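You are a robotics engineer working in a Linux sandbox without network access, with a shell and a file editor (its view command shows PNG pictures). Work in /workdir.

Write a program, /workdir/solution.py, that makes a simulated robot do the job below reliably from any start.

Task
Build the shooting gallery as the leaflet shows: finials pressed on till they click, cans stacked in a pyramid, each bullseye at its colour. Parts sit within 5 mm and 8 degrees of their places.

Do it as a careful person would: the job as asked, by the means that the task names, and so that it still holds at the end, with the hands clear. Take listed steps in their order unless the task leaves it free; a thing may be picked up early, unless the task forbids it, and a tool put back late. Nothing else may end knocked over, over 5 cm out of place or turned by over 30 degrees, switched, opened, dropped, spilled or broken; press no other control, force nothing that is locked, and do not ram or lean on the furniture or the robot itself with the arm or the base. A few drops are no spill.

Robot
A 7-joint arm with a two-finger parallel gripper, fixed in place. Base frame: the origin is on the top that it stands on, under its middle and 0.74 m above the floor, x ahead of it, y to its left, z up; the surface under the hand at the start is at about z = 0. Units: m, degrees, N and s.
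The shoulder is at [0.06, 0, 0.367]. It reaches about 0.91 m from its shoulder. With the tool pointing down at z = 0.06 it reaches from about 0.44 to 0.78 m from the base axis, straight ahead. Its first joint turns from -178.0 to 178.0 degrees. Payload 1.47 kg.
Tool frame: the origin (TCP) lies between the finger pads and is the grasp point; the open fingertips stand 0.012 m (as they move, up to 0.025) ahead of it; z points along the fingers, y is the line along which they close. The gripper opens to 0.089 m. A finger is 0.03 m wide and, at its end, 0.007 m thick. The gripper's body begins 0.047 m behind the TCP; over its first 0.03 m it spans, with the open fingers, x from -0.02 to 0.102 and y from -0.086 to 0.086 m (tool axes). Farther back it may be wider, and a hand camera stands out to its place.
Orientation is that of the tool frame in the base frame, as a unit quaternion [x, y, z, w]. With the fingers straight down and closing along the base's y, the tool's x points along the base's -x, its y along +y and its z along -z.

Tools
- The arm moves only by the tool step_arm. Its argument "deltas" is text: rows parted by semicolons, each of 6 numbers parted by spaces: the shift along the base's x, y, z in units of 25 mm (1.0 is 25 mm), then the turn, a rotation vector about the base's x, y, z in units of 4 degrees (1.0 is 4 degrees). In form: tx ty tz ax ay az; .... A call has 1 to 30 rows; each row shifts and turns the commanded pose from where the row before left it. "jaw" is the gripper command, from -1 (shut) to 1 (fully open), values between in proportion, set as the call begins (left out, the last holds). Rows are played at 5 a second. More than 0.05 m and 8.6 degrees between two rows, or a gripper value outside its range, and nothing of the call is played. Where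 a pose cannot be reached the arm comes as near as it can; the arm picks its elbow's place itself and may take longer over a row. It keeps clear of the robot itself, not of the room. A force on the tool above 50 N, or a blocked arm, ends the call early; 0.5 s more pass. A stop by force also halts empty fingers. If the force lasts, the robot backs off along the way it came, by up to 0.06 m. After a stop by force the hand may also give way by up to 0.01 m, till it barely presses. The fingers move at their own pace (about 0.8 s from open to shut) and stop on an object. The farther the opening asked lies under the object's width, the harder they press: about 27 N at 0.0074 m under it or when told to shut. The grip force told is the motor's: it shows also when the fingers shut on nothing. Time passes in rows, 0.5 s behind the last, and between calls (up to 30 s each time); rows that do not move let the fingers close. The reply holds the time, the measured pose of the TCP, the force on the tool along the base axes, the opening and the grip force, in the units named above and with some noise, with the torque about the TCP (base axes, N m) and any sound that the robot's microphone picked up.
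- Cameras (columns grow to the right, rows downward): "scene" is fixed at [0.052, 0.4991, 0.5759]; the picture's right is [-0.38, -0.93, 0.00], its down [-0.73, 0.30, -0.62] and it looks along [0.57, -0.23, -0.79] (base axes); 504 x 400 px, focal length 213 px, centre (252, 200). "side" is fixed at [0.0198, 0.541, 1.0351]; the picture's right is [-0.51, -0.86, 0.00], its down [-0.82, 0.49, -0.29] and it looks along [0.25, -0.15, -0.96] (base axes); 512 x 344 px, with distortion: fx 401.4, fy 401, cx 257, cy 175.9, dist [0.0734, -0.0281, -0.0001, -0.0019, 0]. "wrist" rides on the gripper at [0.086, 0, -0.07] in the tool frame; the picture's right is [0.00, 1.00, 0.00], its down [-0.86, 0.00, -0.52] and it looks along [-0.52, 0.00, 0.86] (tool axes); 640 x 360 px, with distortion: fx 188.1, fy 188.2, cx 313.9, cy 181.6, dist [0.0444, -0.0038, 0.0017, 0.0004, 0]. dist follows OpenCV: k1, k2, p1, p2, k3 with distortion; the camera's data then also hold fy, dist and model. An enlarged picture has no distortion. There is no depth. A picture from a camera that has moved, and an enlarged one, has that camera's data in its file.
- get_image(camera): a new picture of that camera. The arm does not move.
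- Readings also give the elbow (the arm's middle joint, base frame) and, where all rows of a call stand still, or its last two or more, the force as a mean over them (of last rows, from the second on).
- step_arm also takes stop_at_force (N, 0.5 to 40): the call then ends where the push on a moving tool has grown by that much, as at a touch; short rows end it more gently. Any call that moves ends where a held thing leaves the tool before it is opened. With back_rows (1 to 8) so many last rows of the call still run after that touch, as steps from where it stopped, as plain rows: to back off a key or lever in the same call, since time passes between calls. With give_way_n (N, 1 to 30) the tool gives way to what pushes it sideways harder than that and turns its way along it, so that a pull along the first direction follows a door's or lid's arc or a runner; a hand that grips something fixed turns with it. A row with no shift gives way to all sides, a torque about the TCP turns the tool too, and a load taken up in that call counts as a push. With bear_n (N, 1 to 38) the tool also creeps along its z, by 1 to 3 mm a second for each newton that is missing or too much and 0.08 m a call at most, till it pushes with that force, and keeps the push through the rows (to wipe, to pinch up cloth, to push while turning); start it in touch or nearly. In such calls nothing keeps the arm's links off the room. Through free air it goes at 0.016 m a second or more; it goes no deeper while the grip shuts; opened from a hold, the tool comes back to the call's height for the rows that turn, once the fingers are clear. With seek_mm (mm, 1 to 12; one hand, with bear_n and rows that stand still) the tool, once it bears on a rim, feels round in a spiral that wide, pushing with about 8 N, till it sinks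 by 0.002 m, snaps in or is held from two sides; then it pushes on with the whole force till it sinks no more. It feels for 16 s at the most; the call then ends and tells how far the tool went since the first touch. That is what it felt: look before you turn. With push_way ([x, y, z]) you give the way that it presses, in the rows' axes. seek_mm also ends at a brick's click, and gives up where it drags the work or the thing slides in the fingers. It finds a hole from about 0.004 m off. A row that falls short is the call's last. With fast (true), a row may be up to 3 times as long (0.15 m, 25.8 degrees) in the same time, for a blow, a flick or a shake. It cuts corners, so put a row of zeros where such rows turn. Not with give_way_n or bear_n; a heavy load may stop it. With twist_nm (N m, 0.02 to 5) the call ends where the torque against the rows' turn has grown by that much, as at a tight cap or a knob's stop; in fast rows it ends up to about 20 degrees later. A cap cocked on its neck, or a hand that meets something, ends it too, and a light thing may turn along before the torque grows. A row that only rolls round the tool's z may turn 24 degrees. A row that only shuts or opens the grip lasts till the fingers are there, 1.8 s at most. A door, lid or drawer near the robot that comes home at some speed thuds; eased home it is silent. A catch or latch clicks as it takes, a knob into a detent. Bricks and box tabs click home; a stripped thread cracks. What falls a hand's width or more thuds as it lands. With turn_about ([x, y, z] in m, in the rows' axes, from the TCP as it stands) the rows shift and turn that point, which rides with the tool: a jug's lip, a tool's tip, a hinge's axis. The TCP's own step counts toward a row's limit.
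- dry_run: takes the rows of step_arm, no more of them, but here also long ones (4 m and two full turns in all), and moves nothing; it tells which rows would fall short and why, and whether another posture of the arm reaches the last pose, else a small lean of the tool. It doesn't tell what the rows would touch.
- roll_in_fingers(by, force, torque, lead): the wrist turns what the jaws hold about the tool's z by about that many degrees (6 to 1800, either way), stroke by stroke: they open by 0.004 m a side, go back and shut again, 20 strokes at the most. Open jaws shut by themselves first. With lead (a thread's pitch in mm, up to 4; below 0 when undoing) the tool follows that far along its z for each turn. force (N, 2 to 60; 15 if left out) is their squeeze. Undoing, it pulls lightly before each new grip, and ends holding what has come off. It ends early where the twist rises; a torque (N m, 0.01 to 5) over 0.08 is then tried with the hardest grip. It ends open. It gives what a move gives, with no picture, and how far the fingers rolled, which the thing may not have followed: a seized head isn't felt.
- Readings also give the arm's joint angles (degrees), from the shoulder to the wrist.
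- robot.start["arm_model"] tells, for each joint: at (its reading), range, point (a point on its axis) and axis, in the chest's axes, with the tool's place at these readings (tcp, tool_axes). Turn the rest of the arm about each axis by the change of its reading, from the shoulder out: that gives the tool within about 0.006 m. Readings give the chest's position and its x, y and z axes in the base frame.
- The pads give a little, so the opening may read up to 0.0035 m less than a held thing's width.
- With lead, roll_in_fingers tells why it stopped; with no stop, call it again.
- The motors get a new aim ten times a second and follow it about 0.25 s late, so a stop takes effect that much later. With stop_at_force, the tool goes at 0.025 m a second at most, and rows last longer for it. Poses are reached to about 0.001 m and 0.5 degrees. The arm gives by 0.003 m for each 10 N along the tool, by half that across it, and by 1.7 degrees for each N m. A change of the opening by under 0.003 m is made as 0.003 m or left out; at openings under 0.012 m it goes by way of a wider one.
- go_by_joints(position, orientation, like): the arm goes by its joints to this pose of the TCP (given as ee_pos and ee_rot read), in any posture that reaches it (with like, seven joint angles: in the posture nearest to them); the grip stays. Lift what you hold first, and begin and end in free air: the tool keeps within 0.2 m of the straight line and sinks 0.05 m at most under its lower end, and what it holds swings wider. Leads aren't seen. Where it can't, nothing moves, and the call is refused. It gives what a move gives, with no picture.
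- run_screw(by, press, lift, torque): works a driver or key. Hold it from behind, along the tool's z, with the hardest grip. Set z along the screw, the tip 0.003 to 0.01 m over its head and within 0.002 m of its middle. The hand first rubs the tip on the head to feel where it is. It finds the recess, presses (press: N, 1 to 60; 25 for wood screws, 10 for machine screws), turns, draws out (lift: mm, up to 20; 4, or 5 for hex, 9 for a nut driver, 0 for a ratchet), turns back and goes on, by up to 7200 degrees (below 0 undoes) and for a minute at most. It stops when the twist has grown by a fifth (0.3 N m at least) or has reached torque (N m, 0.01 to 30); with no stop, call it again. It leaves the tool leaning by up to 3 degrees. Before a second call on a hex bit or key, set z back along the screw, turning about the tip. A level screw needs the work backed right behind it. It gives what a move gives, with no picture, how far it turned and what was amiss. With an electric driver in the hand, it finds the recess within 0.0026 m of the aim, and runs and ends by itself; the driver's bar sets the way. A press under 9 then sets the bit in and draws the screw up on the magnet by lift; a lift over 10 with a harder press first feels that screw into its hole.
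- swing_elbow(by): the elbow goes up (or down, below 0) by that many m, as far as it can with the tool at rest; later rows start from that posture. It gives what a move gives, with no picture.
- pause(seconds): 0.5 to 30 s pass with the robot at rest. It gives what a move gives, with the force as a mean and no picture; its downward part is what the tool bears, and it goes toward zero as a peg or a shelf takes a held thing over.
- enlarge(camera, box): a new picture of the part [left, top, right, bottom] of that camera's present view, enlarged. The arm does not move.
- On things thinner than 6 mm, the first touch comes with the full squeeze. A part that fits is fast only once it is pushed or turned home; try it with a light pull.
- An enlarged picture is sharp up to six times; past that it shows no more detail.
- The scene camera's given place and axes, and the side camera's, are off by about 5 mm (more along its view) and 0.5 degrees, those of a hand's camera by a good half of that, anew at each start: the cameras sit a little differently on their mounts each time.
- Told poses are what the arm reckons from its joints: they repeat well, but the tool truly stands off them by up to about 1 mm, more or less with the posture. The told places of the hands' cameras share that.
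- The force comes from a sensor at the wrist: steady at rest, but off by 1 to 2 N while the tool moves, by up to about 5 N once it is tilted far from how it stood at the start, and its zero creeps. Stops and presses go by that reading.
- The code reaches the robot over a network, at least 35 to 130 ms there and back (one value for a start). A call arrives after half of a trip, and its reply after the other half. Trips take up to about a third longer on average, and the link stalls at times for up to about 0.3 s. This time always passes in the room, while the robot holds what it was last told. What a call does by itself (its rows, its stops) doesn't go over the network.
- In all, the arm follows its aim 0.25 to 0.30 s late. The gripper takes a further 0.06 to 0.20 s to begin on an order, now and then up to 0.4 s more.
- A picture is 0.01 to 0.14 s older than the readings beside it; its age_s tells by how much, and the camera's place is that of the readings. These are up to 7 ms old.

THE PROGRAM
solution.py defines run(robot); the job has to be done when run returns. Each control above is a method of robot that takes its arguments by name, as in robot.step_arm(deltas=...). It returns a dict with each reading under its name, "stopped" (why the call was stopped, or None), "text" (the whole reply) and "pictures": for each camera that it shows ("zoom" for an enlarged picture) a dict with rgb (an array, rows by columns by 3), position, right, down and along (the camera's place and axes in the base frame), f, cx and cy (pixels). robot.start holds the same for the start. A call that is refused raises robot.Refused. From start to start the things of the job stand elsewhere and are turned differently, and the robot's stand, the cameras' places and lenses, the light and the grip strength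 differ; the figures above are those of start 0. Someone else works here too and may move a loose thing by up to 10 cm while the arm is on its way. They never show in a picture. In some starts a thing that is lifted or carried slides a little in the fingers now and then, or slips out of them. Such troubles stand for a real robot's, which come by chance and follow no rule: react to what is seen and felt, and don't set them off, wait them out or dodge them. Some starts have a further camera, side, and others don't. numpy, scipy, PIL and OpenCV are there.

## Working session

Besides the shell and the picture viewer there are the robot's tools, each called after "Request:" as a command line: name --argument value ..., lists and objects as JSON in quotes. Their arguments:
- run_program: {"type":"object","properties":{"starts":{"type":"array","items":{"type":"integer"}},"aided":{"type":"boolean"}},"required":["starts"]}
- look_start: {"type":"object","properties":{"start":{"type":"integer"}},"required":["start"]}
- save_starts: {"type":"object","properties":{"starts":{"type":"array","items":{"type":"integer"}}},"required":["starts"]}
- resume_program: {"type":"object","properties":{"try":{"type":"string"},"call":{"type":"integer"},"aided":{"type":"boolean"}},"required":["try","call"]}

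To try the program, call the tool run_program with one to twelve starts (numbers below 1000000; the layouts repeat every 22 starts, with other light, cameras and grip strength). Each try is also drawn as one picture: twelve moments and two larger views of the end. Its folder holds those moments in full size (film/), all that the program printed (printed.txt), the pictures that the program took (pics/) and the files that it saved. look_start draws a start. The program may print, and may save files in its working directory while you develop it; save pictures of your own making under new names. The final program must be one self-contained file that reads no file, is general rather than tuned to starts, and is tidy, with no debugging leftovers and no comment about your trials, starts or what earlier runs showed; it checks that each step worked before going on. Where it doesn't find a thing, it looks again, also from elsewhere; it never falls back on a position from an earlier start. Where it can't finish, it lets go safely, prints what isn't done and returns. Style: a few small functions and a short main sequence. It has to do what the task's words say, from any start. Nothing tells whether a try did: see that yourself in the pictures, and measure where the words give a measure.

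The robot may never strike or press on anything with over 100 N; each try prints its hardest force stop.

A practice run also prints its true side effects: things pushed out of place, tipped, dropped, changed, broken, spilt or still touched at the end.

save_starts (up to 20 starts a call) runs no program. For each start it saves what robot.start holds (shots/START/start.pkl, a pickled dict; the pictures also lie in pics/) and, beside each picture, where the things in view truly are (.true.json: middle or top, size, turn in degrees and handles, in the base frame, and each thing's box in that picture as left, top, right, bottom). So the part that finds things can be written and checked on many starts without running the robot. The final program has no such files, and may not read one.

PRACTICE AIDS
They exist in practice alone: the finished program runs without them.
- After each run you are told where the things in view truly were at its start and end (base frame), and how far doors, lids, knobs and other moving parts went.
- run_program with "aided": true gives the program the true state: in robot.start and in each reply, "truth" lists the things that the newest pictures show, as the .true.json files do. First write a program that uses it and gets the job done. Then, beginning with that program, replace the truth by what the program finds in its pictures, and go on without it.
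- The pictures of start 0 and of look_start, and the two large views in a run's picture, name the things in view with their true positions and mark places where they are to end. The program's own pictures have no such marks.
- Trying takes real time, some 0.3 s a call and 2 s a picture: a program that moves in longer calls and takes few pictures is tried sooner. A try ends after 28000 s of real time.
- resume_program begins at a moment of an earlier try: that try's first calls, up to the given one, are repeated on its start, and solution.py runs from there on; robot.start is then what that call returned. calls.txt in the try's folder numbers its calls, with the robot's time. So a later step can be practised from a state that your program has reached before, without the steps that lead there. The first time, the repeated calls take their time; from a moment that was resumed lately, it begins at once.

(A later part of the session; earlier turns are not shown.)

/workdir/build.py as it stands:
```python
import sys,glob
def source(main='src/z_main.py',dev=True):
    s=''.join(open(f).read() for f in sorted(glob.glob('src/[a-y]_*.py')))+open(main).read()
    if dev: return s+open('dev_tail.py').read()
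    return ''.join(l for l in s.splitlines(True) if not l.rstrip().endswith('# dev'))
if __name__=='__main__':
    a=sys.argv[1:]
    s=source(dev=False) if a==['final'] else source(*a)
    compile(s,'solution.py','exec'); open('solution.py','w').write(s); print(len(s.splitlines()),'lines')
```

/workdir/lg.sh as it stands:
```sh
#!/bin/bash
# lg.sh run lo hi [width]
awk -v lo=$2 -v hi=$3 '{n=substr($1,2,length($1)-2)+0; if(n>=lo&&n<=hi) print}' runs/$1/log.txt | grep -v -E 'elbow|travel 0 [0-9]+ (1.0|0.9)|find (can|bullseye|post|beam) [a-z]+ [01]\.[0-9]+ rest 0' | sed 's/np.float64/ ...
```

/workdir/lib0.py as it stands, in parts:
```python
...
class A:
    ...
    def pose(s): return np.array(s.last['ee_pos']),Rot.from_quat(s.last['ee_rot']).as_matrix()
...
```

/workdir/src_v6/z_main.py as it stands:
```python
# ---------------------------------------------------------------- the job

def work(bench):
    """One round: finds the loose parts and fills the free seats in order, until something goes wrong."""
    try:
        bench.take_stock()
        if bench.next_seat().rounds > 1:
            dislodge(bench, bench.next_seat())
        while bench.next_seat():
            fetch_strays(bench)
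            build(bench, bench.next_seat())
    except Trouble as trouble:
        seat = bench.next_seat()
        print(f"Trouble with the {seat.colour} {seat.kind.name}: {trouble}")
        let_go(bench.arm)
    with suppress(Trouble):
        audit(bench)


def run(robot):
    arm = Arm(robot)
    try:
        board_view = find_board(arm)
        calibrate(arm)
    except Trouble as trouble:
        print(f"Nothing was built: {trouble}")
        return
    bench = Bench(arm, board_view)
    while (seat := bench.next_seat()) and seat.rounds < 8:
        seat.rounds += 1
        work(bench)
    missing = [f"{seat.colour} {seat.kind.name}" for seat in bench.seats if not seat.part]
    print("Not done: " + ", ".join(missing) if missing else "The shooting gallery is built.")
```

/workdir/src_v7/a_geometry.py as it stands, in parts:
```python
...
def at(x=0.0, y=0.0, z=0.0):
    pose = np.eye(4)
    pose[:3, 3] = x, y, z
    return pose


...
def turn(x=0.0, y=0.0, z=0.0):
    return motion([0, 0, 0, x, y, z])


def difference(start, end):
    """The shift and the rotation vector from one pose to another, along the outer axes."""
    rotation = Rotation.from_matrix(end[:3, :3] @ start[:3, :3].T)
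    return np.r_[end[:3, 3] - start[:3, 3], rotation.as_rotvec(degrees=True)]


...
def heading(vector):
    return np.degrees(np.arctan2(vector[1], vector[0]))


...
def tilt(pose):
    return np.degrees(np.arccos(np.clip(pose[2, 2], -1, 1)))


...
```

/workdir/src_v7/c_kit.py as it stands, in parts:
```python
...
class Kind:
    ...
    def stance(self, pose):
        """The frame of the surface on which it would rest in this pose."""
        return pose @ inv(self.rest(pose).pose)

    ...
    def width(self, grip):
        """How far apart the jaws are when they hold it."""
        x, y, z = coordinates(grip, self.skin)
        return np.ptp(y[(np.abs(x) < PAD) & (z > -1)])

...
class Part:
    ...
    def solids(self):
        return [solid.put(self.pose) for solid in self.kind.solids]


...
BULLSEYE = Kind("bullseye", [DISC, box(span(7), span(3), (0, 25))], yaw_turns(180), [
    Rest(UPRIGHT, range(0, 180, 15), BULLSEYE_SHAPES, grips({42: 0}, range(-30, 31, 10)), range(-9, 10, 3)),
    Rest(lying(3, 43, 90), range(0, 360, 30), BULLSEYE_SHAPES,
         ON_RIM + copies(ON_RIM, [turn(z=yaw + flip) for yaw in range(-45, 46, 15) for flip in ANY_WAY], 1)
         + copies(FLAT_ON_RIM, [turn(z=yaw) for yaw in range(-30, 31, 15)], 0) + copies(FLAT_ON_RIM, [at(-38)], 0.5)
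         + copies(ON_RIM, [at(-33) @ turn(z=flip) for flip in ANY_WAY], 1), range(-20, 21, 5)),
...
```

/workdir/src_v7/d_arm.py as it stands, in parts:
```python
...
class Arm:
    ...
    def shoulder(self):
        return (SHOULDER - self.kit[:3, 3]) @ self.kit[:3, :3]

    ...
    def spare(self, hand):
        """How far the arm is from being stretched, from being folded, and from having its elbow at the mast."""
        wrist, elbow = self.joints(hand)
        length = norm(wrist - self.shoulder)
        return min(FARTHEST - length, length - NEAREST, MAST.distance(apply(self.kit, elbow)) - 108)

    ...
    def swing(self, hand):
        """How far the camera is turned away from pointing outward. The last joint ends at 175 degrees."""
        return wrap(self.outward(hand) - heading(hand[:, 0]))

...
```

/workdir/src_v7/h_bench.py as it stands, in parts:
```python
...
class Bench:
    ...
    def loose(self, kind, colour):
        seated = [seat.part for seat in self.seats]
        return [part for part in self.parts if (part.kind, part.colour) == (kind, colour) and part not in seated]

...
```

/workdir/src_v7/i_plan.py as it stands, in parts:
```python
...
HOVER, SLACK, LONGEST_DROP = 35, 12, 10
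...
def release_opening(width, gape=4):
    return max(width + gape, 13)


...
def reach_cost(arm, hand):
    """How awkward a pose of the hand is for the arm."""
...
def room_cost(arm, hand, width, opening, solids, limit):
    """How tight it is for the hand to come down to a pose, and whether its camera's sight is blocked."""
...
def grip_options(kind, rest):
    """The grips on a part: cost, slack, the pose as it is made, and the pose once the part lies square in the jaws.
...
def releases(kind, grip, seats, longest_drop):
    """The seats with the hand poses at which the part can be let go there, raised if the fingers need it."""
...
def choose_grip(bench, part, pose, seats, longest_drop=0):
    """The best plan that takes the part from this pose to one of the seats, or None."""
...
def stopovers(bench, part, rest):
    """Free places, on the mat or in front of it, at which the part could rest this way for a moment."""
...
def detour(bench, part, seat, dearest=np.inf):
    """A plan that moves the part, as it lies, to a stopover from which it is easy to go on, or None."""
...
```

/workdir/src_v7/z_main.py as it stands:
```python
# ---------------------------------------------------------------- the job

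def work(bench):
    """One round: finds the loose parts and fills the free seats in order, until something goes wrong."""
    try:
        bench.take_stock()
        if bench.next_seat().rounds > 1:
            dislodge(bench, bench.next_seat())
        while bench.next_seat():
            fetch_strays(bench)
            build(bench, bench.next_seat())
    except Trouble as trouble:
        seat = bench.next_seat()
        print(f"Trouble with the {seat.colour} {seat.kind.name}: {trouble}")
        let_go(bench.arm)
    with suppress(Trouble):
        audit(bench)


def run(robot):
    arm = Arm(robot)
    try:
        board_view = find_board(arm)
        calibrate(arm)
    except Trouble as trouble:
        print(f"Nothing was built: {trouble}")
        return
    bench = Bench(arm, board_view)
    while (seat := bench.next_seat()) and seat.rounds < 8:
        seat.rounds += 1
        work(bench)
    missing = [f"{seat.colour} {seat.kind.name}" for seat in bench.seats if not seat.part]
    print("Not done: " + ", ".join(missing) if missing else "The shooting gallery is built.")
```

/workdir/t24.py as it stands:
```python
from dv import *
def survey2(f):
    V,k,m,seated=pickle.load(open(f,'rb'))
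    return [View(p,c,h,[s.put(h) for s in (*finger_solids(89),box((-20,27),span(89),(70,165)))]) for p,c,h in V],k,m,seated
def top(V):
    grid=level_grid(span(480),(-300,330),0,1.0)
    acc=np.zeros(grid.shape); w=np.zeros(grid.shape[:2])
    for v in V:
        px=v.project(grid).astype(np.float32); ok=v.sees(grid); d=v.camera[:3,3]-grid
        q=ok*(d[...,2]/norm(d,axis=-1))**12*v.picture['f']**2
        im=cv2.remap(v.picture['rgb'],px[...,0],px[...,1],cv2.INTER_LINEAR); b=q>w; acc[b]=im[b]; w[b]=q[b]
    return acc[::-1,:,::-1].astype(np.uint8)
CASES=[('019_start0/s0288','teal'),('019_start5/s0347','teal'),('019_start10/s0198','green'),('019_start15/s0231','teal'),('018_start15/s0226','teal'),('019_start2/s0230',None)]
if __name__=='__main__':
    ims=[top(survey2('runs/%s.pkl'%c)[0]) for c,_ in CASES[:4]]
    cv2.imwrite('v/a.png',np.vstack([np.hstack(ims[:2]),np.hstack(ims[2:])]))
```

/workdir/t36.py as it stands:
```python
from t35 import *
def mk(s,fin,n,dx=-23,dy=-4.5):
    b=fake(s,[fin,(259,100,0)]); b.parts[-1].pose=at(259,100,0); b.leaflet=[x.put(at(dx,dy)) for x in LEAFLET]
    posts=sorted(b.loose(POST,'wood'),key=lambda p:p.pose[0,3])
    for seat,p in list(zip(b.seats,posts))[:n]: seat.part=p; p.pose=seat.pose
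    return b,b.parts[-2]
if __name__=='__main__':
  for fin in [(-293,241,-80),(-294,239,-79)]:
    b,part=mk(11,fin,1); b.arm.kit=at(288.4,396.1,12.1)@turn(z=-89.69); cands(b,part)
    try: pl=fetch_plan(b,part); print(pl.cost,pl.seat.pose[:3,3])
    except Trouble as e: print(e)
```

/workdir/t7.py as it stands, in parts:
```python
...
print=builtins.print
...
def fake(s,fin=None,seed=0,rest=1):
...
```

```bash
cd /workdir && ./lg.sh 033_start129 1000 1780 200 | grep -E "find bull|drag|Trouble|touched|plan|inspect"; cat t46.py; cat t7.py | head -40
```

```text
[1013] find bullseye green 0.90 rest 1 [ 95. -105. 1. -0. 0. 52.] 1:0.74 1:0.70 1:0.68 rivals 4
[1013] drag [ 102.12 -119.84 10.58] [ 74.39 -131.27 10.58] 150 15
[1019] touched [ 0.45 0.01 -1.32 0.11 -0.03 -0.15] [0.5, 0.6, 1.5]
[1020] dragged [ 0.4 -0.21 -1.33 0.2 -0.04 0. ] [-0.3, 0.0, 4.2]
[1061] find bullseye green 0.92 rest 1 [ 71. -116. 1. -0. -0. -6.] 1:0.92 1:0.89 1:0.79 rivals 6
[1061] Trouble with the green bullseye: there is no way to grip it
[1118] find bullseye green 0.91 rest 1 [ 70. -116. 1. -0. -0. -6.] 1:0.91 1:0.89 1:0.78 rivals 7
[1118] drag [ 61.42 -114.66 6.66] [ 47.7 -120.7 6.66] 150 0
[1124] touched [-0.26 -0.17 -1.36 -0. -0. 0.21] [0.8, 0.4, 1.4]
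[1125] dragged [ 0.13 -0.09 -1.46 0.08 -0.14 -0.01] [-2.3, 0.0, 8.0]
[1203] inspect bullseye green 55 -124 1:0.85 1:0.69 1:0.62 1:0.52
[1203] find bullseye green 0.85 rest 1 [ 57. -122. 1. 18. -7. 52.] 1:0.69 1:0.62 1:0.52 rivals 2
[1203] Trouble with the green bullseye: there is no way to grip it
[1259] find bullseye green 0.93 rest 1 [ 57. -123. 1. 18. -7. 52.] rivals 0
[1259] drag [ 43.11 -121.73 8.43] [ -4.71 -179.51 8.43] 150 0
[1264] touched [-0.22 0.69 -3.32 0.22 -0.06 0.21] [0.5, 0.8, 1.4]
[1266] dragged [ 1.48 -0.66 -19.92 -0.06 -0.22 0.1 ] [0.2, 0.5, 0.8]
[1346] inspect bullseye green 45 -142 1:0.82 1:0.78 1:0.78 1:0.76 1:0.74
[1346] find bullseye green 0.82 rest 1 [ 47. -142. -3. 9. -6. 53.] 1:0.78 1:0.78 1:0.76 rivals 5
[1346] Trouble with the green bullseye: there is no way to grip it
[1404] find bullseye green 0.88 rest 1 [ 47. -142. -3. 9. -6. 54.] rivals 0
[1404] drag [ 53.25 -155.9 5.89] [ -5.64 -202.35 5.89] 150 15
[1409] touched [-0.23 -0.17 -0.55 0.01 0.13 -0.03] [0.6, 1.4, 1.1]
[1411] dragged [ -1.04 1.77 -13.75 0.03 0.12 -0.14] [-2.2, 0.5, 8.2]
[1451] find bullseye green 0.99 rest 1 [ 39. -156. -10. -0. 0. 51.] 1:0.99 1:0.76 1:0.75 rivals 5
[1451] Trouble with the green bullseye: there is no way to grip it
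[1508] find bullseye green 0.97 rest 1 [ 39. -156. -10. -0. 0. 51.] 1:0.97 1:0.76 1:0.75 rivals 5
[1508] drag [ 46.16 -170.57 0.22] [ 17.84 -205.54 0.22] 150 15
[1513] touched [-0.3 -0.29 -1.83 -0.19 -0.19 -0.06] [0.4, 0.7, 1.6]
[1514] dragged [-1.17 0.62 -2.18 -0.04 0.25 -0.3 ] [-0.1, 0.3, 4.3]
[1554] find bullseye green 0.92 rest 1 [ 18. -181. -11. -0. 0. 52.] 1:0.90 1:0.71 1:0.70 rivals 7
[1554] Trouble with the green bullseye: there is no way to grip it
[1611] find bullseye green 0.90 rest 1 [ 18. -181. -11. -0. 0. 52.] 1:0.90 1:0.73 1:0.72 rivals 6
[1611] drag [ 12. -188.22 -4.66] [ 2.69 -199.98 -4.66] 150 0
[1616] touched [-0.79 0.49 -1.23 -0.2 -0.3 0.1 ] [0.2, 0.8, 0.9]
[1617] dragged [ 0.05 1.08 -1.13 0.08 -0.14 -0.01] [-2.0, -0.9, 7.9]
[1658] find bullseye green 0.85 rest 1 [ 11. -190. -11. -0. 0. 51.] 1:0.85 1:0.73 1:0.72 rivals 10
[1658] Trouble with the green bullseye: there is no way to grip it
[1716] find bullseye green 0.85 rest 1 [ 11. -189. -11. -0. 0. 51.] 1:0.85 1:0.71 1:0.70 rivals 9
[1716] drag [ 5.63 -196.56 -4.74] [ -3.73 -208.28 -4.74] 150 0
[1721] touched [-0.03 0.3 -0.96 0.16 -0.28 -0.01] [-0.2, 1.0, 1.5]
[1722] dragged [-0.17 0.02 -1.36 0.16 -0.28 -0.01] [-1.7, 0.5, 4.9]
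[1763] find bullseye green 0.88 rest 1 [ 3. -199. -11. -0. 0. 52.] 1:0.77 1:0.77 1:0.69 rivals 9
[1763] Trouble with the green bullseye: there is no way to grip it
from t36 import *
import t7
t7.QUIET=True
for s,fin,dx in [(11,(-293,241,-80),-23),(11,(-294,239,-79),-23),(11,(-296,241,-81),-23)]:
    b,part=mk(s,fin,0,dx); print('case',s,fin); sim(b,b.seats[:8])
from dv import *
import dv
from geo import startinfo
dv.white_balance=lambda v:None; dv.dot_colours=lambda v,g:("yellow","red","blue","green")
import builtins
LOG=[]
dv.print=lambda *a:LOG.append(a)
print=builtins.print
class FA(Arm):
    hand=None; opening=88
def fake(s,fin=None,seed=0,rest=1):
    d,R,o=startinfo(s); arm=FA(type('R',(),{'start':d})); arm.kit=at(o[0]*1000,o[1]*1000,11); arm.kit[:3,:3]=R; arm.hand=arm.within_reach(FRONT,25)
    b=Bench(arm,None); T=[t for f in glob.glob(f'shots/{s}/pics/*scene*.true.json') for t in json.load(open(f))['things']]
    for t in T:
        n=t['name'].split(); kind={'post':POST,'slat':SLAT,'beam':BEAM,'bullseye':BULLSEYE,'can':CAN}[n[-1]]
        P=inv(arm.kit)@at(t['centre'][0]*1000,t['centre'][1]*1000,11)@turn(z=t['yaw']); b.parts.append(Part(kind,'wood' if kind is POST else 'red' if kind is BEAM else 'orange' if kind is CAN else n[0],P)); b.holders+=[o.put(P) for o in kind.holder]
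    r=np.random.default_rng(s+100*seed)
    b.parts+=[Part(FINIAL,'white',at(*p[:2],float(ground(np.array([*p[:2],0.]))))@turn(z=p[2] if len(p)>2 else r.uniform(0,360))@FINIAL.rests[rest].pose) for p in fin or [(-345,240),(227,189)]]
    return b
def go(b,end,opening,load=None):
    b.arm.opening=min(opening,b.arm.opening) if not load else opening
    try: b.route(end,load); out='' if LOG[-1][1]==0 and LOG[-1][3]>0.9 else ' route(%s,%s,%s,%s)'%LOG[-1][1:5]
    except Trouble: out=' NOROUTE(%s)'%LOG[-1][4]
    b.arm.hand=end; b.arm.opening=opening; return out
def show(b,pl,seat,t,rt):
    part=pl.part; so=b.solids(part); w=pl.width; h=pl.seat.pose@pl.grip
    g=lambda h,o:round(clearance(apply(h,hand_cloud(round(o))[0]),so,hand_cloud(round(o))[1]),1)
    if QUIET and not rt and pl.cost<7: return
    print(seat.kind.name,seat.colour,'r',part.kind.rests.index(part.kind.rest(part.pose)),'c%.1f'%pl.cost,'| pick',pl.pick[:3,3].round(),'yaw',round(heading(pl.pick[:,0])),'tilt',round(tilt(pl.pick)),'st',round(b.arm.spare(pl.pick)),'gap',g(pl.pick,w+pl.slack),'| place',('seat' if pl.seat is seat else pl.seat.pose[:3,3].round()),'yaw',round(heading(h[:,0])),'tilt',round(tilt(h)),'gap',g(h,release_opening(w)),'%.1fs'%(time.time()-t),rt)
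QUIET=False
def sim(b,seats=None):
    for seat in seats or b.seats:
      for part in b.strays():
        with suppress(NoRoom):
            t=time.time(); pl=fetch_plan(b,part); rt=go(b,above(pl.pick,pl.part),pl.width+pl.slack); b.arm.hand=at(z=18)@pl.pick
            rt+=go(b,at(z=30)@pl.seat.pose@pl.grip,pl.width,(pl.part,inv(pl.grip))); print('FETCH',end=' '); show(b,pl,b.seats[6],t,rt+' ')
            pl.part.pose=pl.seat.pose; b.arm.hand=above(pl.seat.pose@pl.grip,pl.part); b.arm.opening=release_opening(pl.width)
      for _ in range(5):
        t=time.time()
        try: pl=make_plan(b,seat)
```

View /workdir/runs/033_start129/film.png

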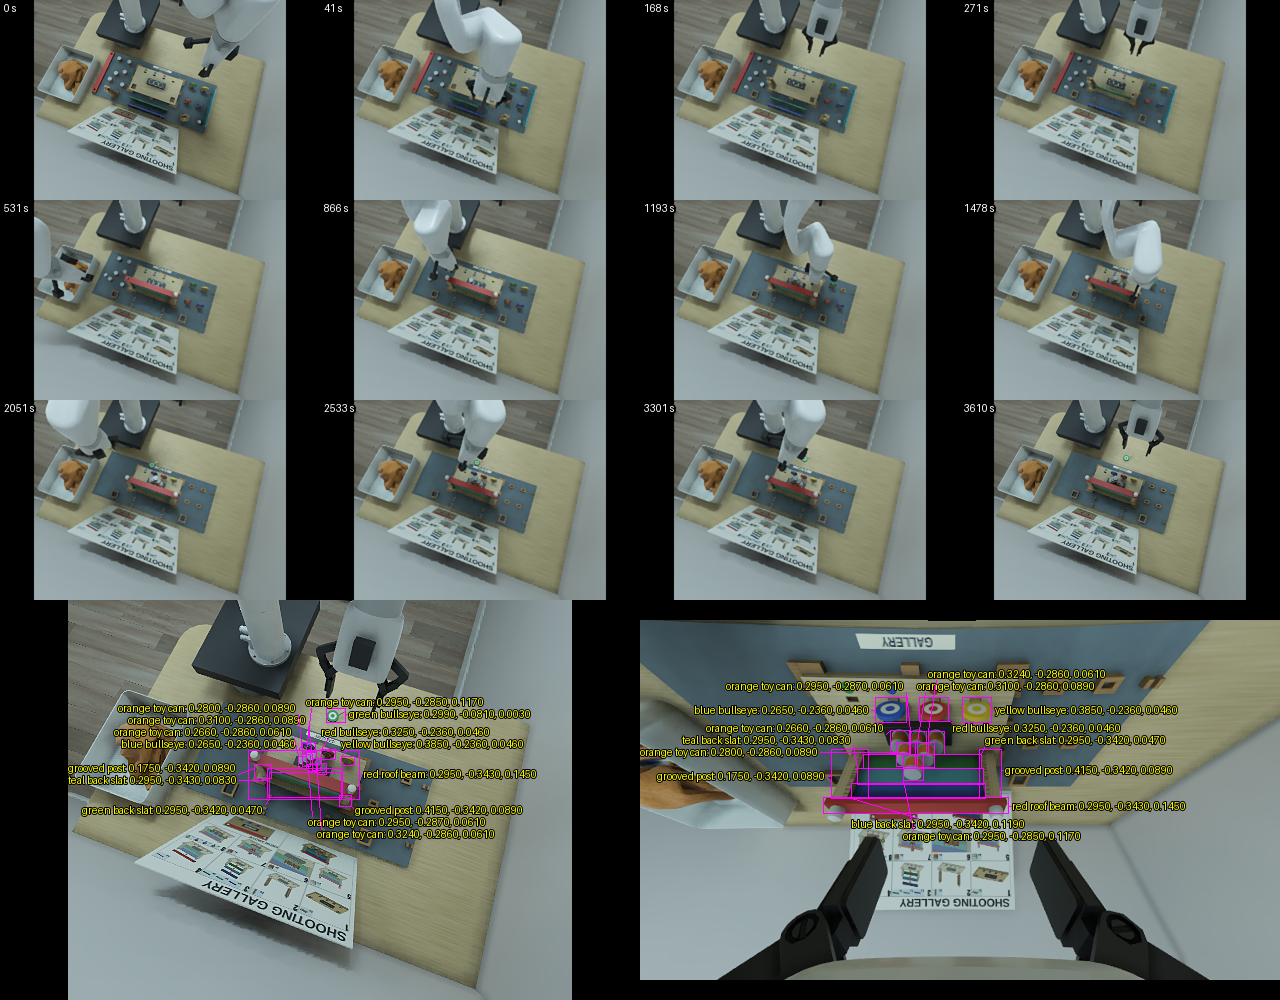

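```bash
cd /workdir && ls shots | tr '\n' ' ' && cat > t48.py <<'E'
from t7 import *
import t7
def built(s,n=17):
    b=fake(s,[(0,0),(0,0)])
    for seat in b.seats[:n]:
        p=b.loose(seat.kind,seat.colour)[0]; p.pose=seat.pose; seat.part=p
    return b
if __name__=='__main__':
  b=built(129%22); seat=b.seats[17]; part=b.loose(seat.kind,seat.colour)[0]
  print(b.arm.shoulder, seat.colour)
  for x,y,z,yaw in [(95,-105,0,52),(71,-116,0,-6),(39,-156,-11,51),(18,-181,-11,52),(3,-199,-11,52)]:
    part.pose=at(x,y,z)@turn(z=yaw)@BULLSEYE.rests[1].pose
    t=time.time()
    p=choose_grip(b,part,part.pose,[seat]); spots=stopovers(b,part,BULLSEYE.rests[1]); q=choose_grip(b,part,part.pose,spots)
    print(x,y,yaw,'direct',p and round(p.cost,1),'to spots',q and (round(q.cost,1),q.seat.pose[:3,3].round()),len(spots),'%.1f'%(time.time()-t))
    d=detour(b,part,seat); print('   detour',d and (d.cost,difference(np.eye(4),BULLSEYE.stance(d.seat.pose)).round()),'%.1f'%(time.time()-t))
  print([difference(np.eye(4),BULLSEYE.stance(s.pose)).round()[[0,1,5]] for s in spots[::8]])
E
python3 build.py >/dev/null; python3 t48.py
```

```text
0 1 10 11 12 13 14 15 16 17 18 19 2 3 4 5 6 7 8 9 [ 235. -287.  356.] green
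95 -105 52 direct None to spots (np.float64(2.6), array([-183., -175.,   -8.])) 41 1.5
   detour None 54.8
71 -116 -6 direct None to spots (np.float64(2.5), array([-170., -145.,   -8.])) 42 0.7
   detour None 51.7
39 -156 51 direct None to spots (np.float64(1.1), array([-190., -205.,   -8.])) 42 1.2
   detour None 48.1
18 -181 52 direct None to spots (np.float64(0.7), array([-103., -175.,   -8.])) 42 1.2
   detour None 42.9
3 -199 52 direct None to spots (np.float64(0.4), array([-103., -175.,   -8.])) 42 1.2
   detour None 40.5
[array([-220., -175.,    0.]), array([-140., -175.,    0.]), array([ -60., -175.,    0.]), array([-300., -175.,    0.]), array([-40., 130.,  45.]), array([ 40., 130., -90.])]
```

```bash
cd /workdir && cat > t49.py <<'E'
from t48 import *
for s in map(int,sys.argv[1:]):
  for n in (14,15,16,17):
    b=built(s,n); seat=b.seats[n]; part=b.loose(seat.kind,seat.colour)[0]; kind=BULLSEYE
    res=[]; solids=b.solids(part)
    for cost,slack,askew,grip in grip_options(kind,kind.rests[1]):
        if not np.allclose(askew,grip) or slack!=SLACK: continue
        for _,drop,hand in releases(kind,grip,[seat],0):
            w=kind.width(grip); r=reach_cost(b.arm,hand); ro=room_cost(b.arm,hand,w,release_opening(w),solids,99)
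            res.append((cost+r+ro,cost,r,ro,tilt(hand),np.sign(hand[1,2]),heading(hand[:,0]),b.arm.spare(hand),b.arm.spare(at(z=60)@hand),b.arm.swing(hand),w))
    res.sort()
    print(s,n,b.arm.shoulder[:2],len(res),np.round(res[0],1))
    if not np.isfinite(res[0][0]) and len(sys.argv)==2:
        for r in res: print('    ',np.round(r,1))
E
python3 t49.py 19
```

```text
19 14 [ 235. -287.] 84 [  3.4   1.4   2.1   0.   30.   -1.   90.  121.7 108.4  74.8  39.6]
19 15 [ 235. -287.] 84 [ 4.8  1.4  3.2  0.2 30.  -1.  90.  69.1 52.1 71.6 39.6]
19 16 [ 235. -287.] 84 [  6.7   1.4   5.1   0.2  60.   -1.  -90.   51.3  13.  -88.5  39.6]
19 17 [ 235. -287.] 84 [  inf   1.    0.3   inf  45.    1.   90.  236.3 243.6  18.4  39.6]
     [  inf   1.    0.3   inf  45.    1.   90.  236.3 243.6  18.4  39.6]
     [   inf    1.     inf    0.2   45.    -1.   -90.   -12.   -52.8 -103.4   39.6]
     [  inf   1.    inf   0.2  45.   -1.   90.  -12.  -52.8  76.6  39.6]
     [   inf    1.     inf    inf   45.     1.   -90.   236.3  243.6 -161.6   39.6]
     [  inf   1.1   0.2   inf  40.    1.   90.  234.1 228.3  19.1  39.6]
     [  inf   1.1   0.4   inf  50.    1.   90.  215.2 224.   17.8  39.6]
     [  inf   1.1   inf   0.2  50.   -1.   90.   -6.5 -48.9  82.3  39.6]
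     [  inf   1.1   inf   0.2  50.   -1.  -90.   -6.5 -48.9 -97.7  39.6]
     [   inf    1.1    inf    0.2   40.    -1.   -90.   -15.3  -54.3 -109.4   39.6]
     [  inf   1.1   inf   0.2  40.   -1.   90.  -15.3 -54.3  70.6  39.6]
     [   inf    1.1    inf    inf   40.     1.   -90.   234.1  228.3 -160.9   39.6]
     [   inf    1.1    inf    inf   50.     1.   -90.   215.2  224.  -162.2   39.6]
     [  inf   1.2   0.1   inf  35.    1.   90.  212.1 207.6  19.9  39.6]
     [  inf   1.2   0.5   inf  55.    1.   90.  194.7 205.2  17.4  39.6]
     [  inf   1.2   inf   0.2  55.   -1.   90.    1.8 -42.3  87.6  39.6]
     [  inf   1.2   inf   0.2  55.   -1.  -90.    1.8 -42.3 -92.4  39.6]
     [  inf   1.2   inf   0.2  35.   -1.   90.  -17.  -53.5  64.6  39.6]
     [   inf    1.2    inf    0.2   35.    -1.   -90.   -17.   -53.5 -115.4   39.6]
     [   inf    1.2    inf    inf   35.     1.   -90.   212.1  207.6 -160.1   39.6]
     [   inf    1.2    inf    inf   55.     1.   -90.   194.7  205.2 -162.6   39.6]
     [  inf   1.4   0.1   inf  30.    1.   90.  189.9 186.5  20.8  39.6]
     [  inf   1.4   0.7   inf  60.    1.   90.  174.8 187.   17.   39.6]
     [  inf   1.4   inf   0.2  60.   -1.  -90.   13.  -33.  -87.9  39.6]
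     [  inf   1.4   inf   0.2  60.   -1.   90.   13.  -33.   92.1  39.6]
     [  inf   1.4   inf   0.2  30.   -1.   90.  -17.2 -49.9  58.7  39.6]
     [   inf    1.4    inf    0.2   30.    -1.   -90.   -17.2  -49.9 -121.3   39.6]
     [   inf    1.4    inf    inf   30.     1.   -90.   189.9  186.5 -159.2   39.6]
     [   inf    1.4    inf    inf   60.     1.   -90.   174.8  187.  -163.    39.6]
     [  inf   2.    0.3   inf  45.    1.   90.  228.3 240.1  18.4  14. ]
     [  inf   2.    0.3   inf  45.    1.   90.  236.3 243.6  18.4  39.6]
     [   inf    2.     inf    0.2   45.    -1.   -90.   -12.   -52.8 -103.4   39.6]
     [  inf   2.    inf   0.2  45.   -1.   90.  -12.  -52.8  76.6  39.6]
     [   inf    2.     inf    inf   45.    -1.   -90.    12.7  -32.3 -103.1   14. ]
     [  inf   2.    inf   inf  45.   -1.   90.   12.7 -32.3  76.9  14. ]
     [   inf    2.     inf    inf   45.     1.   -90.   228.3  240.1 -161.6   14. ]
     [   inf    2.     inf    inf   45.     1.   -90.   236.3  243.6 -161.6   39.6]
     [  inf   2.1   0.2   inf  40.    1.   90.  241.5 230.8  19.1  14. ]
     [  inf   2.1   0.2   inf  40.    1.   90.  234.1 228.3  19.1  39.6]
     [  inf   2.1   0.4   inf  50.    1.   90.  206.5 219.6  17.8  14. ]
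     [  inf   2.1   0.4   inf  50.    1.   90.  215.2 224.   17.8  39.6]
     [  inf   2.1   inf   0.2  50.   -1.   90.   -6.5 -48.9  82.3  39.6]
     [  inf   2.1   inf   0.2  50.   -1.  -90.   -6.5 -48.9 -97.7  39.6]
     [   inf    2.1    inf    0.2   40.    -1.   -90.   -15.3  -54.3 -109.4   39.6]
     [  inf   2.1   inf   0.2  40.   -1.   90.  -15.3 -54.3  70.6  39.6]
     [   inf    2.1    inf    inf   40.    -1.   -90.     8.8  -35.  -109.1   14. ]
     [  inf   2.1   inf   inf  40.   -1.   90.    8.8 -35.   70.9  14. ]
     [   inf    2.1    inf    inf   40.     1.   -90.   234.1  228.3 -160.9   39.6]
     [   inf    2.1    inf    inf   40.     1.   -90.   241.5  230.8 -160.9   14. ]
     [  inf   2.1   inf   inf  50.   -1.  -90.   19.  -27.3 -97.4  14. ]
     [  inf   2.1   inf   inf  50.   -1.   90.   19.  -27.3  82.6  14. ]
     [   inf    2.1    inf    inf   50.     1.   -90.   206.5  219.6 -162.2   14. ]
     [   inf    2.1    inf    inf   50.     1.   -90.   215.2  224.  -162.2   39.6]
     [  inf   2.2   0.1   inf  35.    1.   90.  218.9 209.3  19.8  14. ]
     [  inf   2.2   0.1   inf  35.    1.   90.  212.1 207.6  19.9  39.6]
     [  inf   2.2   0.5   inf  55.    1.   90.  185.2 199.7  17.3  14. ]
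     [  inf   2.2   0.5   inf  55.    1.   90.  194.7 205.2  17.4  39.6]
     [  inf   2.2   inf   0.2  55.   -1.   90.    1.8 -42.3  87.6  39.6]
     [  inf   2.2   inf   0.2  55.   -1.  -90.    1.8 -42.3 -92.4  39.6]
     [  inf   2.2   inf   0.2  35.   -1.   90.  -17.  -53.5  64.6  39.6]
     [   inf    2.2    inf    0.2   35.    -1.   -90.   -17.   -53.5 -115.4   39.6]
     [   inf    2.2    inf    inf   35.    -1.   -90.     6.6  -35.9 -115.2   14. ]
     [  inf   2.2   inf   inf  35.   -1.   90.    6.6 -35.9  64.8  14. ]
     [   inf    2.2    inf    inf   35.     1.   -90.   212.1  207.6 -160.1   39.6]
     [   inf    2.2    inf    inf   35.     1.   -90.   218.9  209.3 -160.2   14. ]
     [  inf   2.2   inf   inf  55.   -1.  -90.   28.1 -19.5 -92.1  14. ]
     [  inf   2.2   inf   inf  55.   -1.   90.   28.1 -19.5  87.9  14. ]
     [   inf    2.2    inf    inf   55.     1.   -90.   185.2  199.7 -162.7   14. ]
     [   inf    2.2    inf    inf   55.     1.   -90.   194.7  205.2 -162.6   39.6]
     [  inf   2.4   0.1   inf  30.    1.   90.  196.3 187.5  20.8  14. ]
     [  inf   2.4   0.1   inf  30.    1.   90.  189.9 186.5  20.8  39.6]
     [  inf   2.4   0.7   inf  60.    1.   90.  164.5 180.6  16.9  14. ]
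     [  inf   2.4   0.7   inf  60.    1.   90.  174.8 187.   17.   39.6]
     [  inf   2.4   inf   0.2  60.   -1.  -90.   13.  -33.  -87.9  39.6]
     [  inf   2.4   inf   0.2  60.   -1.   90.   13.  -33.   92.1  39.6]
     [  inf   2.4   inf   0.2  30.   -1.   90.  -17.2 -49.9  58.7  39.6]
     [   inf    2.4    inf    0.2   30.    -1.   -90.   -17.2  -49.9 -121.3   39.6]
     [   inf    2.4    inf    inf   30.    -1.   -90.     5.7  -34.8 -121.1   14. ]
     [  inf   2.4   inf   inf  30.   -1.   90.    5.7 -34.8  58.9  14. ]
     [   inf    2.4    inf    inf   30.     1.   -90.   189.9  186.5 -159.2   39.6]
     [   inf    2.4    inf    inf   30.     1.   -90.   196.3  187.5 -159.2   14. ]
     [  inf   2.4   inf   inf  60.   -1.  -90.   40.   -9.  -87.5  14. ]
     [ inf  2.4  inf  inf 60.  -1.  90.  40.  -9.  92.5 14. ]
     [   inf    2.4    inf    inf   60.     1.   -90.   164.5  180.6 -163.1   14. ]
     [   inf    2.4    inf    inf   60.     1.   -90.   174.8  187.  -163.    39.6]
```

```bash
cd /workdir && python3 t49.py 0 1 2 3 4 5 6 7 8 9 10 11 12 13 14 15 16 17 18 | awk '{ if ($0 ~ /\[ *inf/ || $0 ~ /84 \[ *([6-9]|1[0-9])\./) print }' ; python3 t42.py 033_start129/s1716:-240:-15 2>&1 | tail -3; cat t42.py; ls runs/033_start129/*.pkl | tr '\n' ' '
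```

```text
2 16 [ 235. -287.] 84 [  6.7   1.4   5.1   0.2  60.   -1.  -90.   51.3  13.  -88.5  39.6]
2 17 [ 235. -287.] 84 [  inf   1.    0.3   inf  45.    1.   90.  236.3 243.6  18.4  39.6]
5 14 [-263.04 -244.7 ] 84 [  inf   1.    0.3   inf  45.    1.   90.  211.2 178.3 -23.8  39.6]
9 14 [-263.04 -244.7 ] 84 [  inf   1.    0.3   inf  45.    1.   90.  211.2 178.3 -23.8  39.6]
10 17 [ 285. -287.] 84 [  7.4   1.4   5.9   0.2  60.   -1.  -90.   44.4   4.9 -88.4  39.6]
12 14 [-263.04 -244.7 ] 84 [  inf   1.    0.3   inf  45.    1.   90.  211.2 178.3 -23.8  39.6]
13 17 [ 285. -287.] 84 [  7.4   1.4   5.9   0.2  60.   -1.  -90.   44.4   4.9 -88.4  39.6]
14 17 [ 285. -287.] 84 [  7.4   1.4   5.9   0.2  60.   -1.  -90.   44.4   4.9 -88.4  39.6]
16 14 [-263.04 -244.7 ] 84 [  inf   1.    0.3   inf  45.    1.   90.  211.2 178.3 -23.8  39.6]
18 16 [ 235. -287.] 84 [  6.7   1.4   5.1   0.2  60.   -1.  -90.   51.3  13.  -88.5  39.6]
18 17 [ 235. -287.] 84 [  inf   1.    0.3   inf  45.    1.   90.  236.3 243.6  18.4  39.6]
    V,k,m,seated=pickle.load(open(f,'rb'))
                             ~~~~^^^^^^^^
FileNotFoundError: [Errno 2] No such file or directory: 'runs/033_start129/s1716.pkl'
from t24 import *
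import dv,builtins
print=builtins.print
# crops of the close views round a kit place
def crops(f,x,y,z=3,r=45,n=4):
    V,k,m,seated=survey2('runs/%s.pkl'%f); p=np.array([[x,y,z]],float); out=[]
    vs=sorted([v for v in V if v.sees(p)[0]],key=lambda v:-v.scale(p)[0]*((v.camera[2,3]-z)/norm(v.camera[:3,3]-p[0]))**2)[:n]
    for v in vs:
        c=v.project(p)[0]; s=v.scale(p)[0]*r
        M=np.array([[s/190,0,c[0]-s],[0,s/190,c[1]-s]],np.float32)
        out.append(cv2.warpAffine(v.picture['rgb'],M,(380,380),flags=cv2.INTER_CUBIC|cv2.WARP_INVERSE_MAP)[...,::-1])
    while len(out)<n: out.append(np.zeros((380,380,3),np.uint8))
    return np.hstack(out)
if __name__=='__main__':
    rows=[]
    for a in sys.argv[1:]:
        f,x,y=a.split(':'); rows.append(crops(f,float(x),float(y)))
    cv2.imwrite('v/a.png',np.vstack(rows))
runs/033_start129/calls.pkl runs/033_start129/s0728.pkl runs/033_start129/s1191.pkl runs/033_start129/s1334.pkl runs/033_start129/survey.pkl 
```

```bash
cd /workdir && python3 t42.py 033_start129/s1334:-203:35 033_start129/s1334:-275:-65 2>&1 | tail -3; grep -m8 "find bullseye" runs/033_start129/log.txt | cut -c1-120; grep -h "sight bullseye" runs/030_*/log.txt | awk 'NR%2==1' | head -20
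```

```text
[58] find bullseye blue 0.58 rest 0 [-275.   35.    1.    0.    0.   -0.]  rivals 0
[58] find bullseye green 0.83 rest 0 [-203.  -65.    0.    0.   -0.   -0.]  rivals 0
[58] find bullseye red 0.72 rest 0 [-203.   35.    0.   -0.    0.    0.]  rivals 0
[58] find bullseye yellow 0.75 rest 0 [-275.  -65.    0.    0.    0.   -1.]  rivals 0
[332] find bullseye blue 0.65 rest 0 [-275.   35.    1.   -0.   -0.   -1.]  rivals 0
[332] find bullseye green 0.83 rest 0 [-203.  -66.   -0.    0.    0.   -1.]  rivals 0
[332] find bullseye red 0.74 rest 0 [-203.   35.    0.   -0.   -0.   -0.]  rivals 0
[332] find bullseye yellow 0.75 rest 0 [-275.  -65.    0.    0.    0.   -1.]  rivals 0
[530] sight bullseye [ 0.15  0.38  0.03 -0.   -0.    1.38] 0.87 [] 0
[557] sight bullseye [-0.28  0.18 -0.05 -0.    0.   -0.24] 0.94 [] 0
[582] sight bullseye [-0.63  0.31 -0.07  0.    0.    0.57] 0.93 [] 0
[606] sight bullseye [-0.13  0.71 -0.08  0.   -0.    0.23] 1.0 [] 0
[635] sight bullseye [-0.11  0.25 -0.9  -0.11  0.3  -0.04] 0.78 [] 0
[637] sight bullseye [ 0.29 -0.01 -0.4  -0.33  0.18  0.05] 0.75 [] 0
[488] sight bullseye [ 0.11  0.4  -0.04  0.   -0.    1.  ] 0.9 [] 0
[508] sight bullseye [-0.06  0.1   0.05 -0.    0.   -0.33] 0.94 [] 0
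[531] sight bullseye [-0.92  0.02  0.03  0.    0.    0.48] 0.93 [] 0
[556] sight bullseye [-0.1   0.12 -0.07  0.    0.    0.19] 1.0 [] 0
[587] sight bullseye [-0.19  0.24 -0.   -0.09  0.   -0.1 ] 0.77 [] 0
[589] sight bullseye [-0.23  0.27 -0.51 -0.21  0.26  0.02] 0.77 [] 0
[479] sight bullseye [ 0.43  0.67 -0.04 -0.   -0.    0.13] 0.86 [] 0
[505] sight bullseye [ 0.04  0.32 -0.04  0.   -0.   -0.22] 0.96 [] 0
[529] sight bullseye [-0.72  0.37  0.24  0.   -0.    0.63] 1.0 [] 0
[558] sight bullseye [-0.22  0.78 -0.06  0.    0.    0.02] 1.0 [] 0
[589] sight bullseye [-0.22  0.2   0.12  0.09  0.33 -0.12] 0.82 [] 0
[591] sight bullseye [ 0.03  0.01  0.4  -0.17 -0.05  0.02] 0.76 [] 0
[469] sight bullseye [-0.06  0.43  0.08  0.   -0.    1.96] 0.95 [0.49] 0
[496] sight bullseye [-0.04 -0.04 -0.1   0.   -0.    0.07] 0.96 [] 0
```

View /workdir/v/a.png

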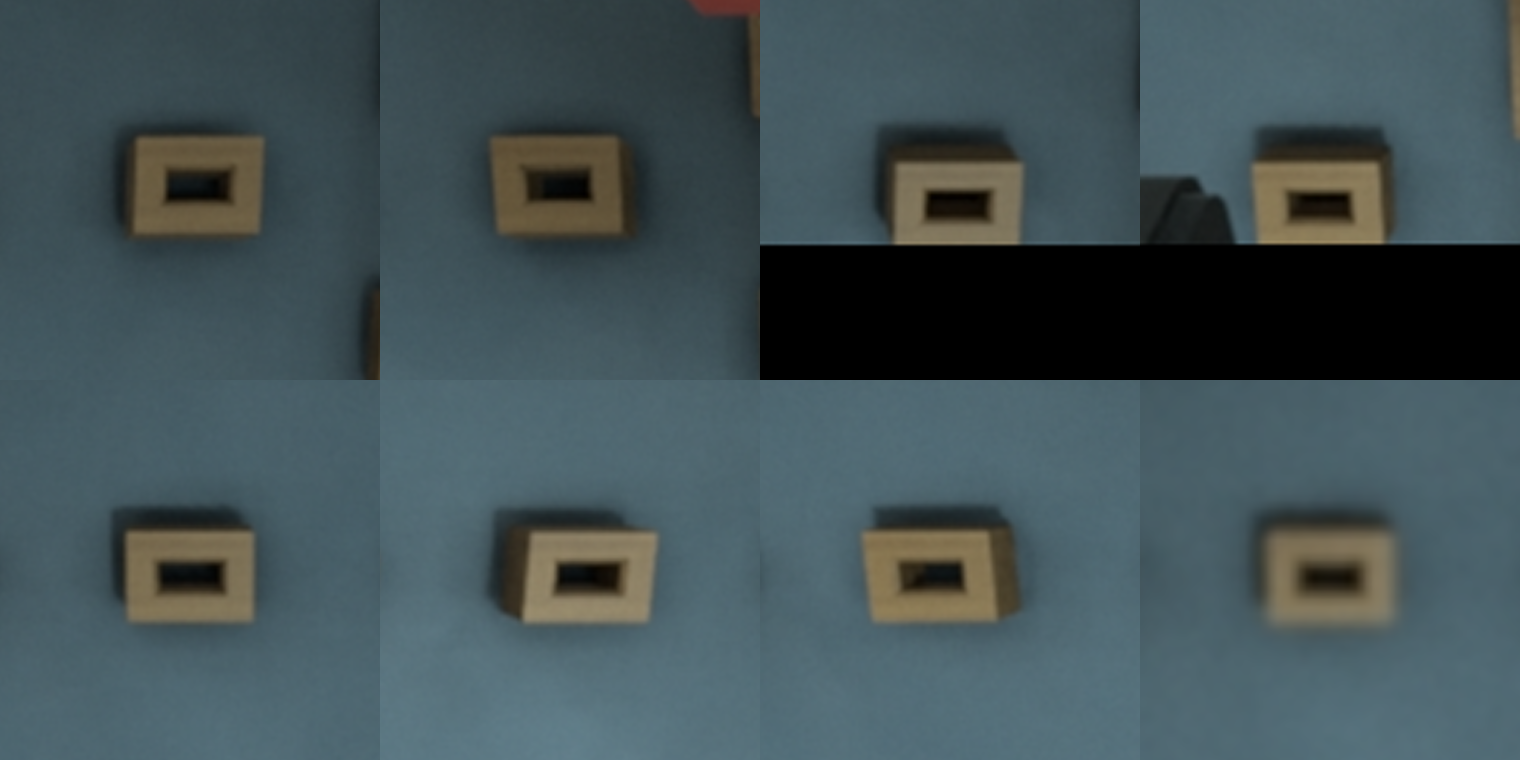

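```bash
cd /workdir && ./lg.sh 033_start130 740 990 170 | grep -vE "travel|elbow|RESULT can|sight can|leaflet|lined|lifted" | head -60
```

```text
[802] inspect bullseye green 2 -57 2:0.93 0:0.84 2:0.70 2:0.68
[802] find bullseye green 0.93 rest 2 [ -8. -54. 51. -35. 22. -170.] 0:0.84 2:0.70 2:0.68 rivals 3
[802] plan bullseye green rest 2 cost 2.0 grip [ 1.5 0. 39.6 26.6 -0. 178. ] pick [ 4. -58. 67.] yaw 173 tilt 35 roll -15 225 seat
[808] sight bullseye [-0.27 0.29 0.08 0.14 -0.08 0.31] 0.98 [0.93 0.85 0.69] 2
[812] closed 5.9 [-0.11 0.29 0.04] [-0.6, -0.2, 0.4] [0.05, -0.12, 0.04] 27.3
[817] in hand [ 0.14 -0.02 -0.56 -0.11 -0.01 0.15] [0.59, 0.61, 0.7]
[817] site [0.1 0.18 0.04] 0.81
[819] lowered [-0.12 -0.35 5.54 -0.03 -0.1 -0.12] [-0.2, -0.1, 0.0] [0.01, -0.01, 0.0] 5.9 True
[820] ! step_arm {'the tool went since the first touch': '[0.0025, -0.0012, -0.0034]'}
[820] sought [-2.96 1.3 1.53 -0. 0.49 -1.52] [-1.7, -0.9, 8.9] [0.0, -0.29, -0.01] 5.9 t: 1579.5
[827] sight bullseye [ 1.08 -0.92 -4.4 1.06 2.35 -0.37] 0.59 [] 0
[827] RESULT bullseye green [ 1.18 -0.73 -4.37 1.06 2.35 -0.37]
[827] plan bullseye green rest 0 cost 0.1 grip [ 0. 0. 41.5 0. 0. 180. ] pick [ 93. -54. 40.] yaw 180 tilt 3 roll -1 67 seat
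[831] sight bullseye [ 2.48 2.3 -0.06 -0.07 0.03 -1.8 ] 0.64 [] 0
[838] closed 5.9 [ 0.04 -0.74 -0.06] [-0.2, 0.2, -0.1] [-0.02, -0.03, 0.01] 26.9
[842] in hand [ 0.07 -0.2 2. -0.15 -0. 0.07] [0.53, 0.58, 0.59]
[842] site [0.26 0.36 0.03] 0.55
[847] lowered [-0.7 -1.26 -1.93 -0.27 0.11 -0.42] [-0.1, 0.0, 0.1] [-0.01, -0.01, 0.01] 5.9 True
[853] sight bullseye [ 0.07 0.03 -9.53 0.24 -0.31 0.16] 0.67 [] 0
[853] RESULT bullseye green [ 0.33 0.39 -9.49 0.24 -0.31 0.16]
[853] plan bullseye green rest 0 cost 0.1 grip [ 0. 0. 41.5 0. 0. 180. ] pick [ 90. -52. 35.] yaw -180 tilt 0 roll 0 83 seat
[858] sight bullseye [-1.01 0.27 0.13 0. 0. -0.12] 0.98 [] 0
[862] closed 5.9 [0.12 0.24 0.18] [-0.5, 0.4, 0.2] [0.01, -0.05, 0.01] 26.6
[866] in hand [ 0.71 -0.72 -0.82 -1.03 0.13 0.33] [0.45, 0.51, 0.64]
[866] site [0.23 0.17 0.01] 0.52
[871] lowered [ 0.85 0.68 -4.99 0.12 0.02 -0.04] [-0.3, 0.0, -0.1] [0.0, -0.04, 0.01] 5.9 False
[877] sight bullseye [ -0.02 -0.07 -10.01 0. -0.03 -0.65] 0.66 [] 0
[877] RESULT bullseye green [ 0.21 0.11 -10. 0. -0.03 -0.65]
[877] plan bullseye green rest 0 cost 0.1 grip [ 0. 0. 41.5 0. 0. 180. ] pick [ 90. -52. 34.] yaw 179 tilt 0 roll 0 82 seat
[881] sight bullseye [-0.5 0.23 0.02 0. 0. -0.24] 0.98 [] 0
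[886] closed 5.9 [-0.13 -0.25 0.25] [0.0, -0.1, 0.4] [-0.02, -0.11, 0.01] 27.2
[890] in hand [-1.09 -0.08 -9.59 0.03 0.72 -0.05] [0.47, 0.56, 0.59]
[890] site [0.37 0.21 0.01] 0.68
[895] lowered [-0.12 -0.14 -5.48 0.03 0.15 -0.3 ] [-0.6, 0.2, 0.1] [-0.03, -0.08, 0.02] 5.9 False
[902] sight bullseye [-0. -0.01 -9.69 0.17 -0.05 -0.69] 0.65 [] 0
[902] RESULT bullseye green [ 0.37 0.2 -9.68 0.17 -0.05 -0.69]
[902] plan bullseye green rest 0 cost 0.1 grip [ 0. 0. 41.5 0. 0. 180. ] pick [ 90. -52. 35.] yaw 179 tilt 0 roll 0 82 seat
[906] sight bullseye [-1.09 0.19 0.14 0. 0. -0.15] 0.99 [] 0
[913] closed 5.9 [ 0.33 -0.52 -0.01] [-0.1, 0.1, -0.2] [-0.01, -0.02, 0.02] 27.0
[917] in hand [ 0.26 -0.08 -7.46 0.07 -0.83 -0.13] [0.51, 0.57, 0.61]
[917] site [0.31 0.13 0.02] 0.66
[922] lowered [ 0.01 0.34 -5.23 -0.05 -0.26 -0.15] [-0.5, 0.0, -0.2] [-0.01, -0.07, 0.02] 5.9 False
[928] sight bullseye [-0. 0.04 -9.42 0.14 -0.15 -0.5 ] 0.67 [] 0
[928] RESULT bullseye green [ 0.31 0.17 -9.39 0.14 -0.15 -0.5 ]
[928] plan bullseye green rest 0 cost 0.1 grip [ 0. 0. 41.5 0. 0. 180. ] pick [ 90. -52. 35.] yaw 179 tilt 0 roll 0 82 seat
[932] sight bullseye [-1.12 0.17 0.15 0. 0. -0.21] 1.0 [] 0
[939] closed 5.9 [ 0.48 0.05 -0.01] [-0.2, 0.1, -0.1] [-0.02, -0.02, 0.01] 27.0
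[943] in hand [-2.22 -0.69 -7.53 -1.05 1.04 0.94] [0.48, 0.46, 0.63]
[943] site [0.22 0.24 0.01] 0.69
[947] lowered [-0.72 0.37 -4.71 -0.03 0.24 0.23] [-0.2, 0.1, -0.1] [0.0, -0.03, 0.01] 5.9 False
[954] sight bullseye [ 0.02 -0.01 -9.6 -0.06 0.07 -1.06] 0.66 [] 0
[954] RESULT bullseye green [ 0.24 0.22 -9.59 -0.06 0.07 -1.06]
[954] plan bullseye green rest 0 cost 0.1 grip [ 0. 0. 41.5 0. 0. 180. ] pick [ 90. -52. 35.] yaw 179 tilt 0 roll 0 82 seat
[960] sight bullseye [-0.98 0.35 0.03 -0. -0. -0.08] 1.0 [] 0
[967] closed 5.9 [ 0.13 0.78 -0.33] [-0.2, 1.2, -0.2] [0.06, 0.0, 0.02] 27.3
[971] in hand [-1.28 -0.13 -8.41 0.08 0.8 -0.12] [0.45, 0.55, 0.61]
[971] site [-0.05 0.4 0.02] 0.76
[976] lowered [-0.32 0.96 -5.61 0.2 -0.01 0.2 ] [-0.3, -0.1, -0.2] [0.01, -0.04, 0.01] 5.9 False
[984] sight bullseye [ 0.21 -0.05 -9.41 -0. -0.03 -0.84] 0.65 [] 0
[984] RESULT bullseye green [ 0.16 0.35 -9.39 -0. -0.03 -0.84]
```

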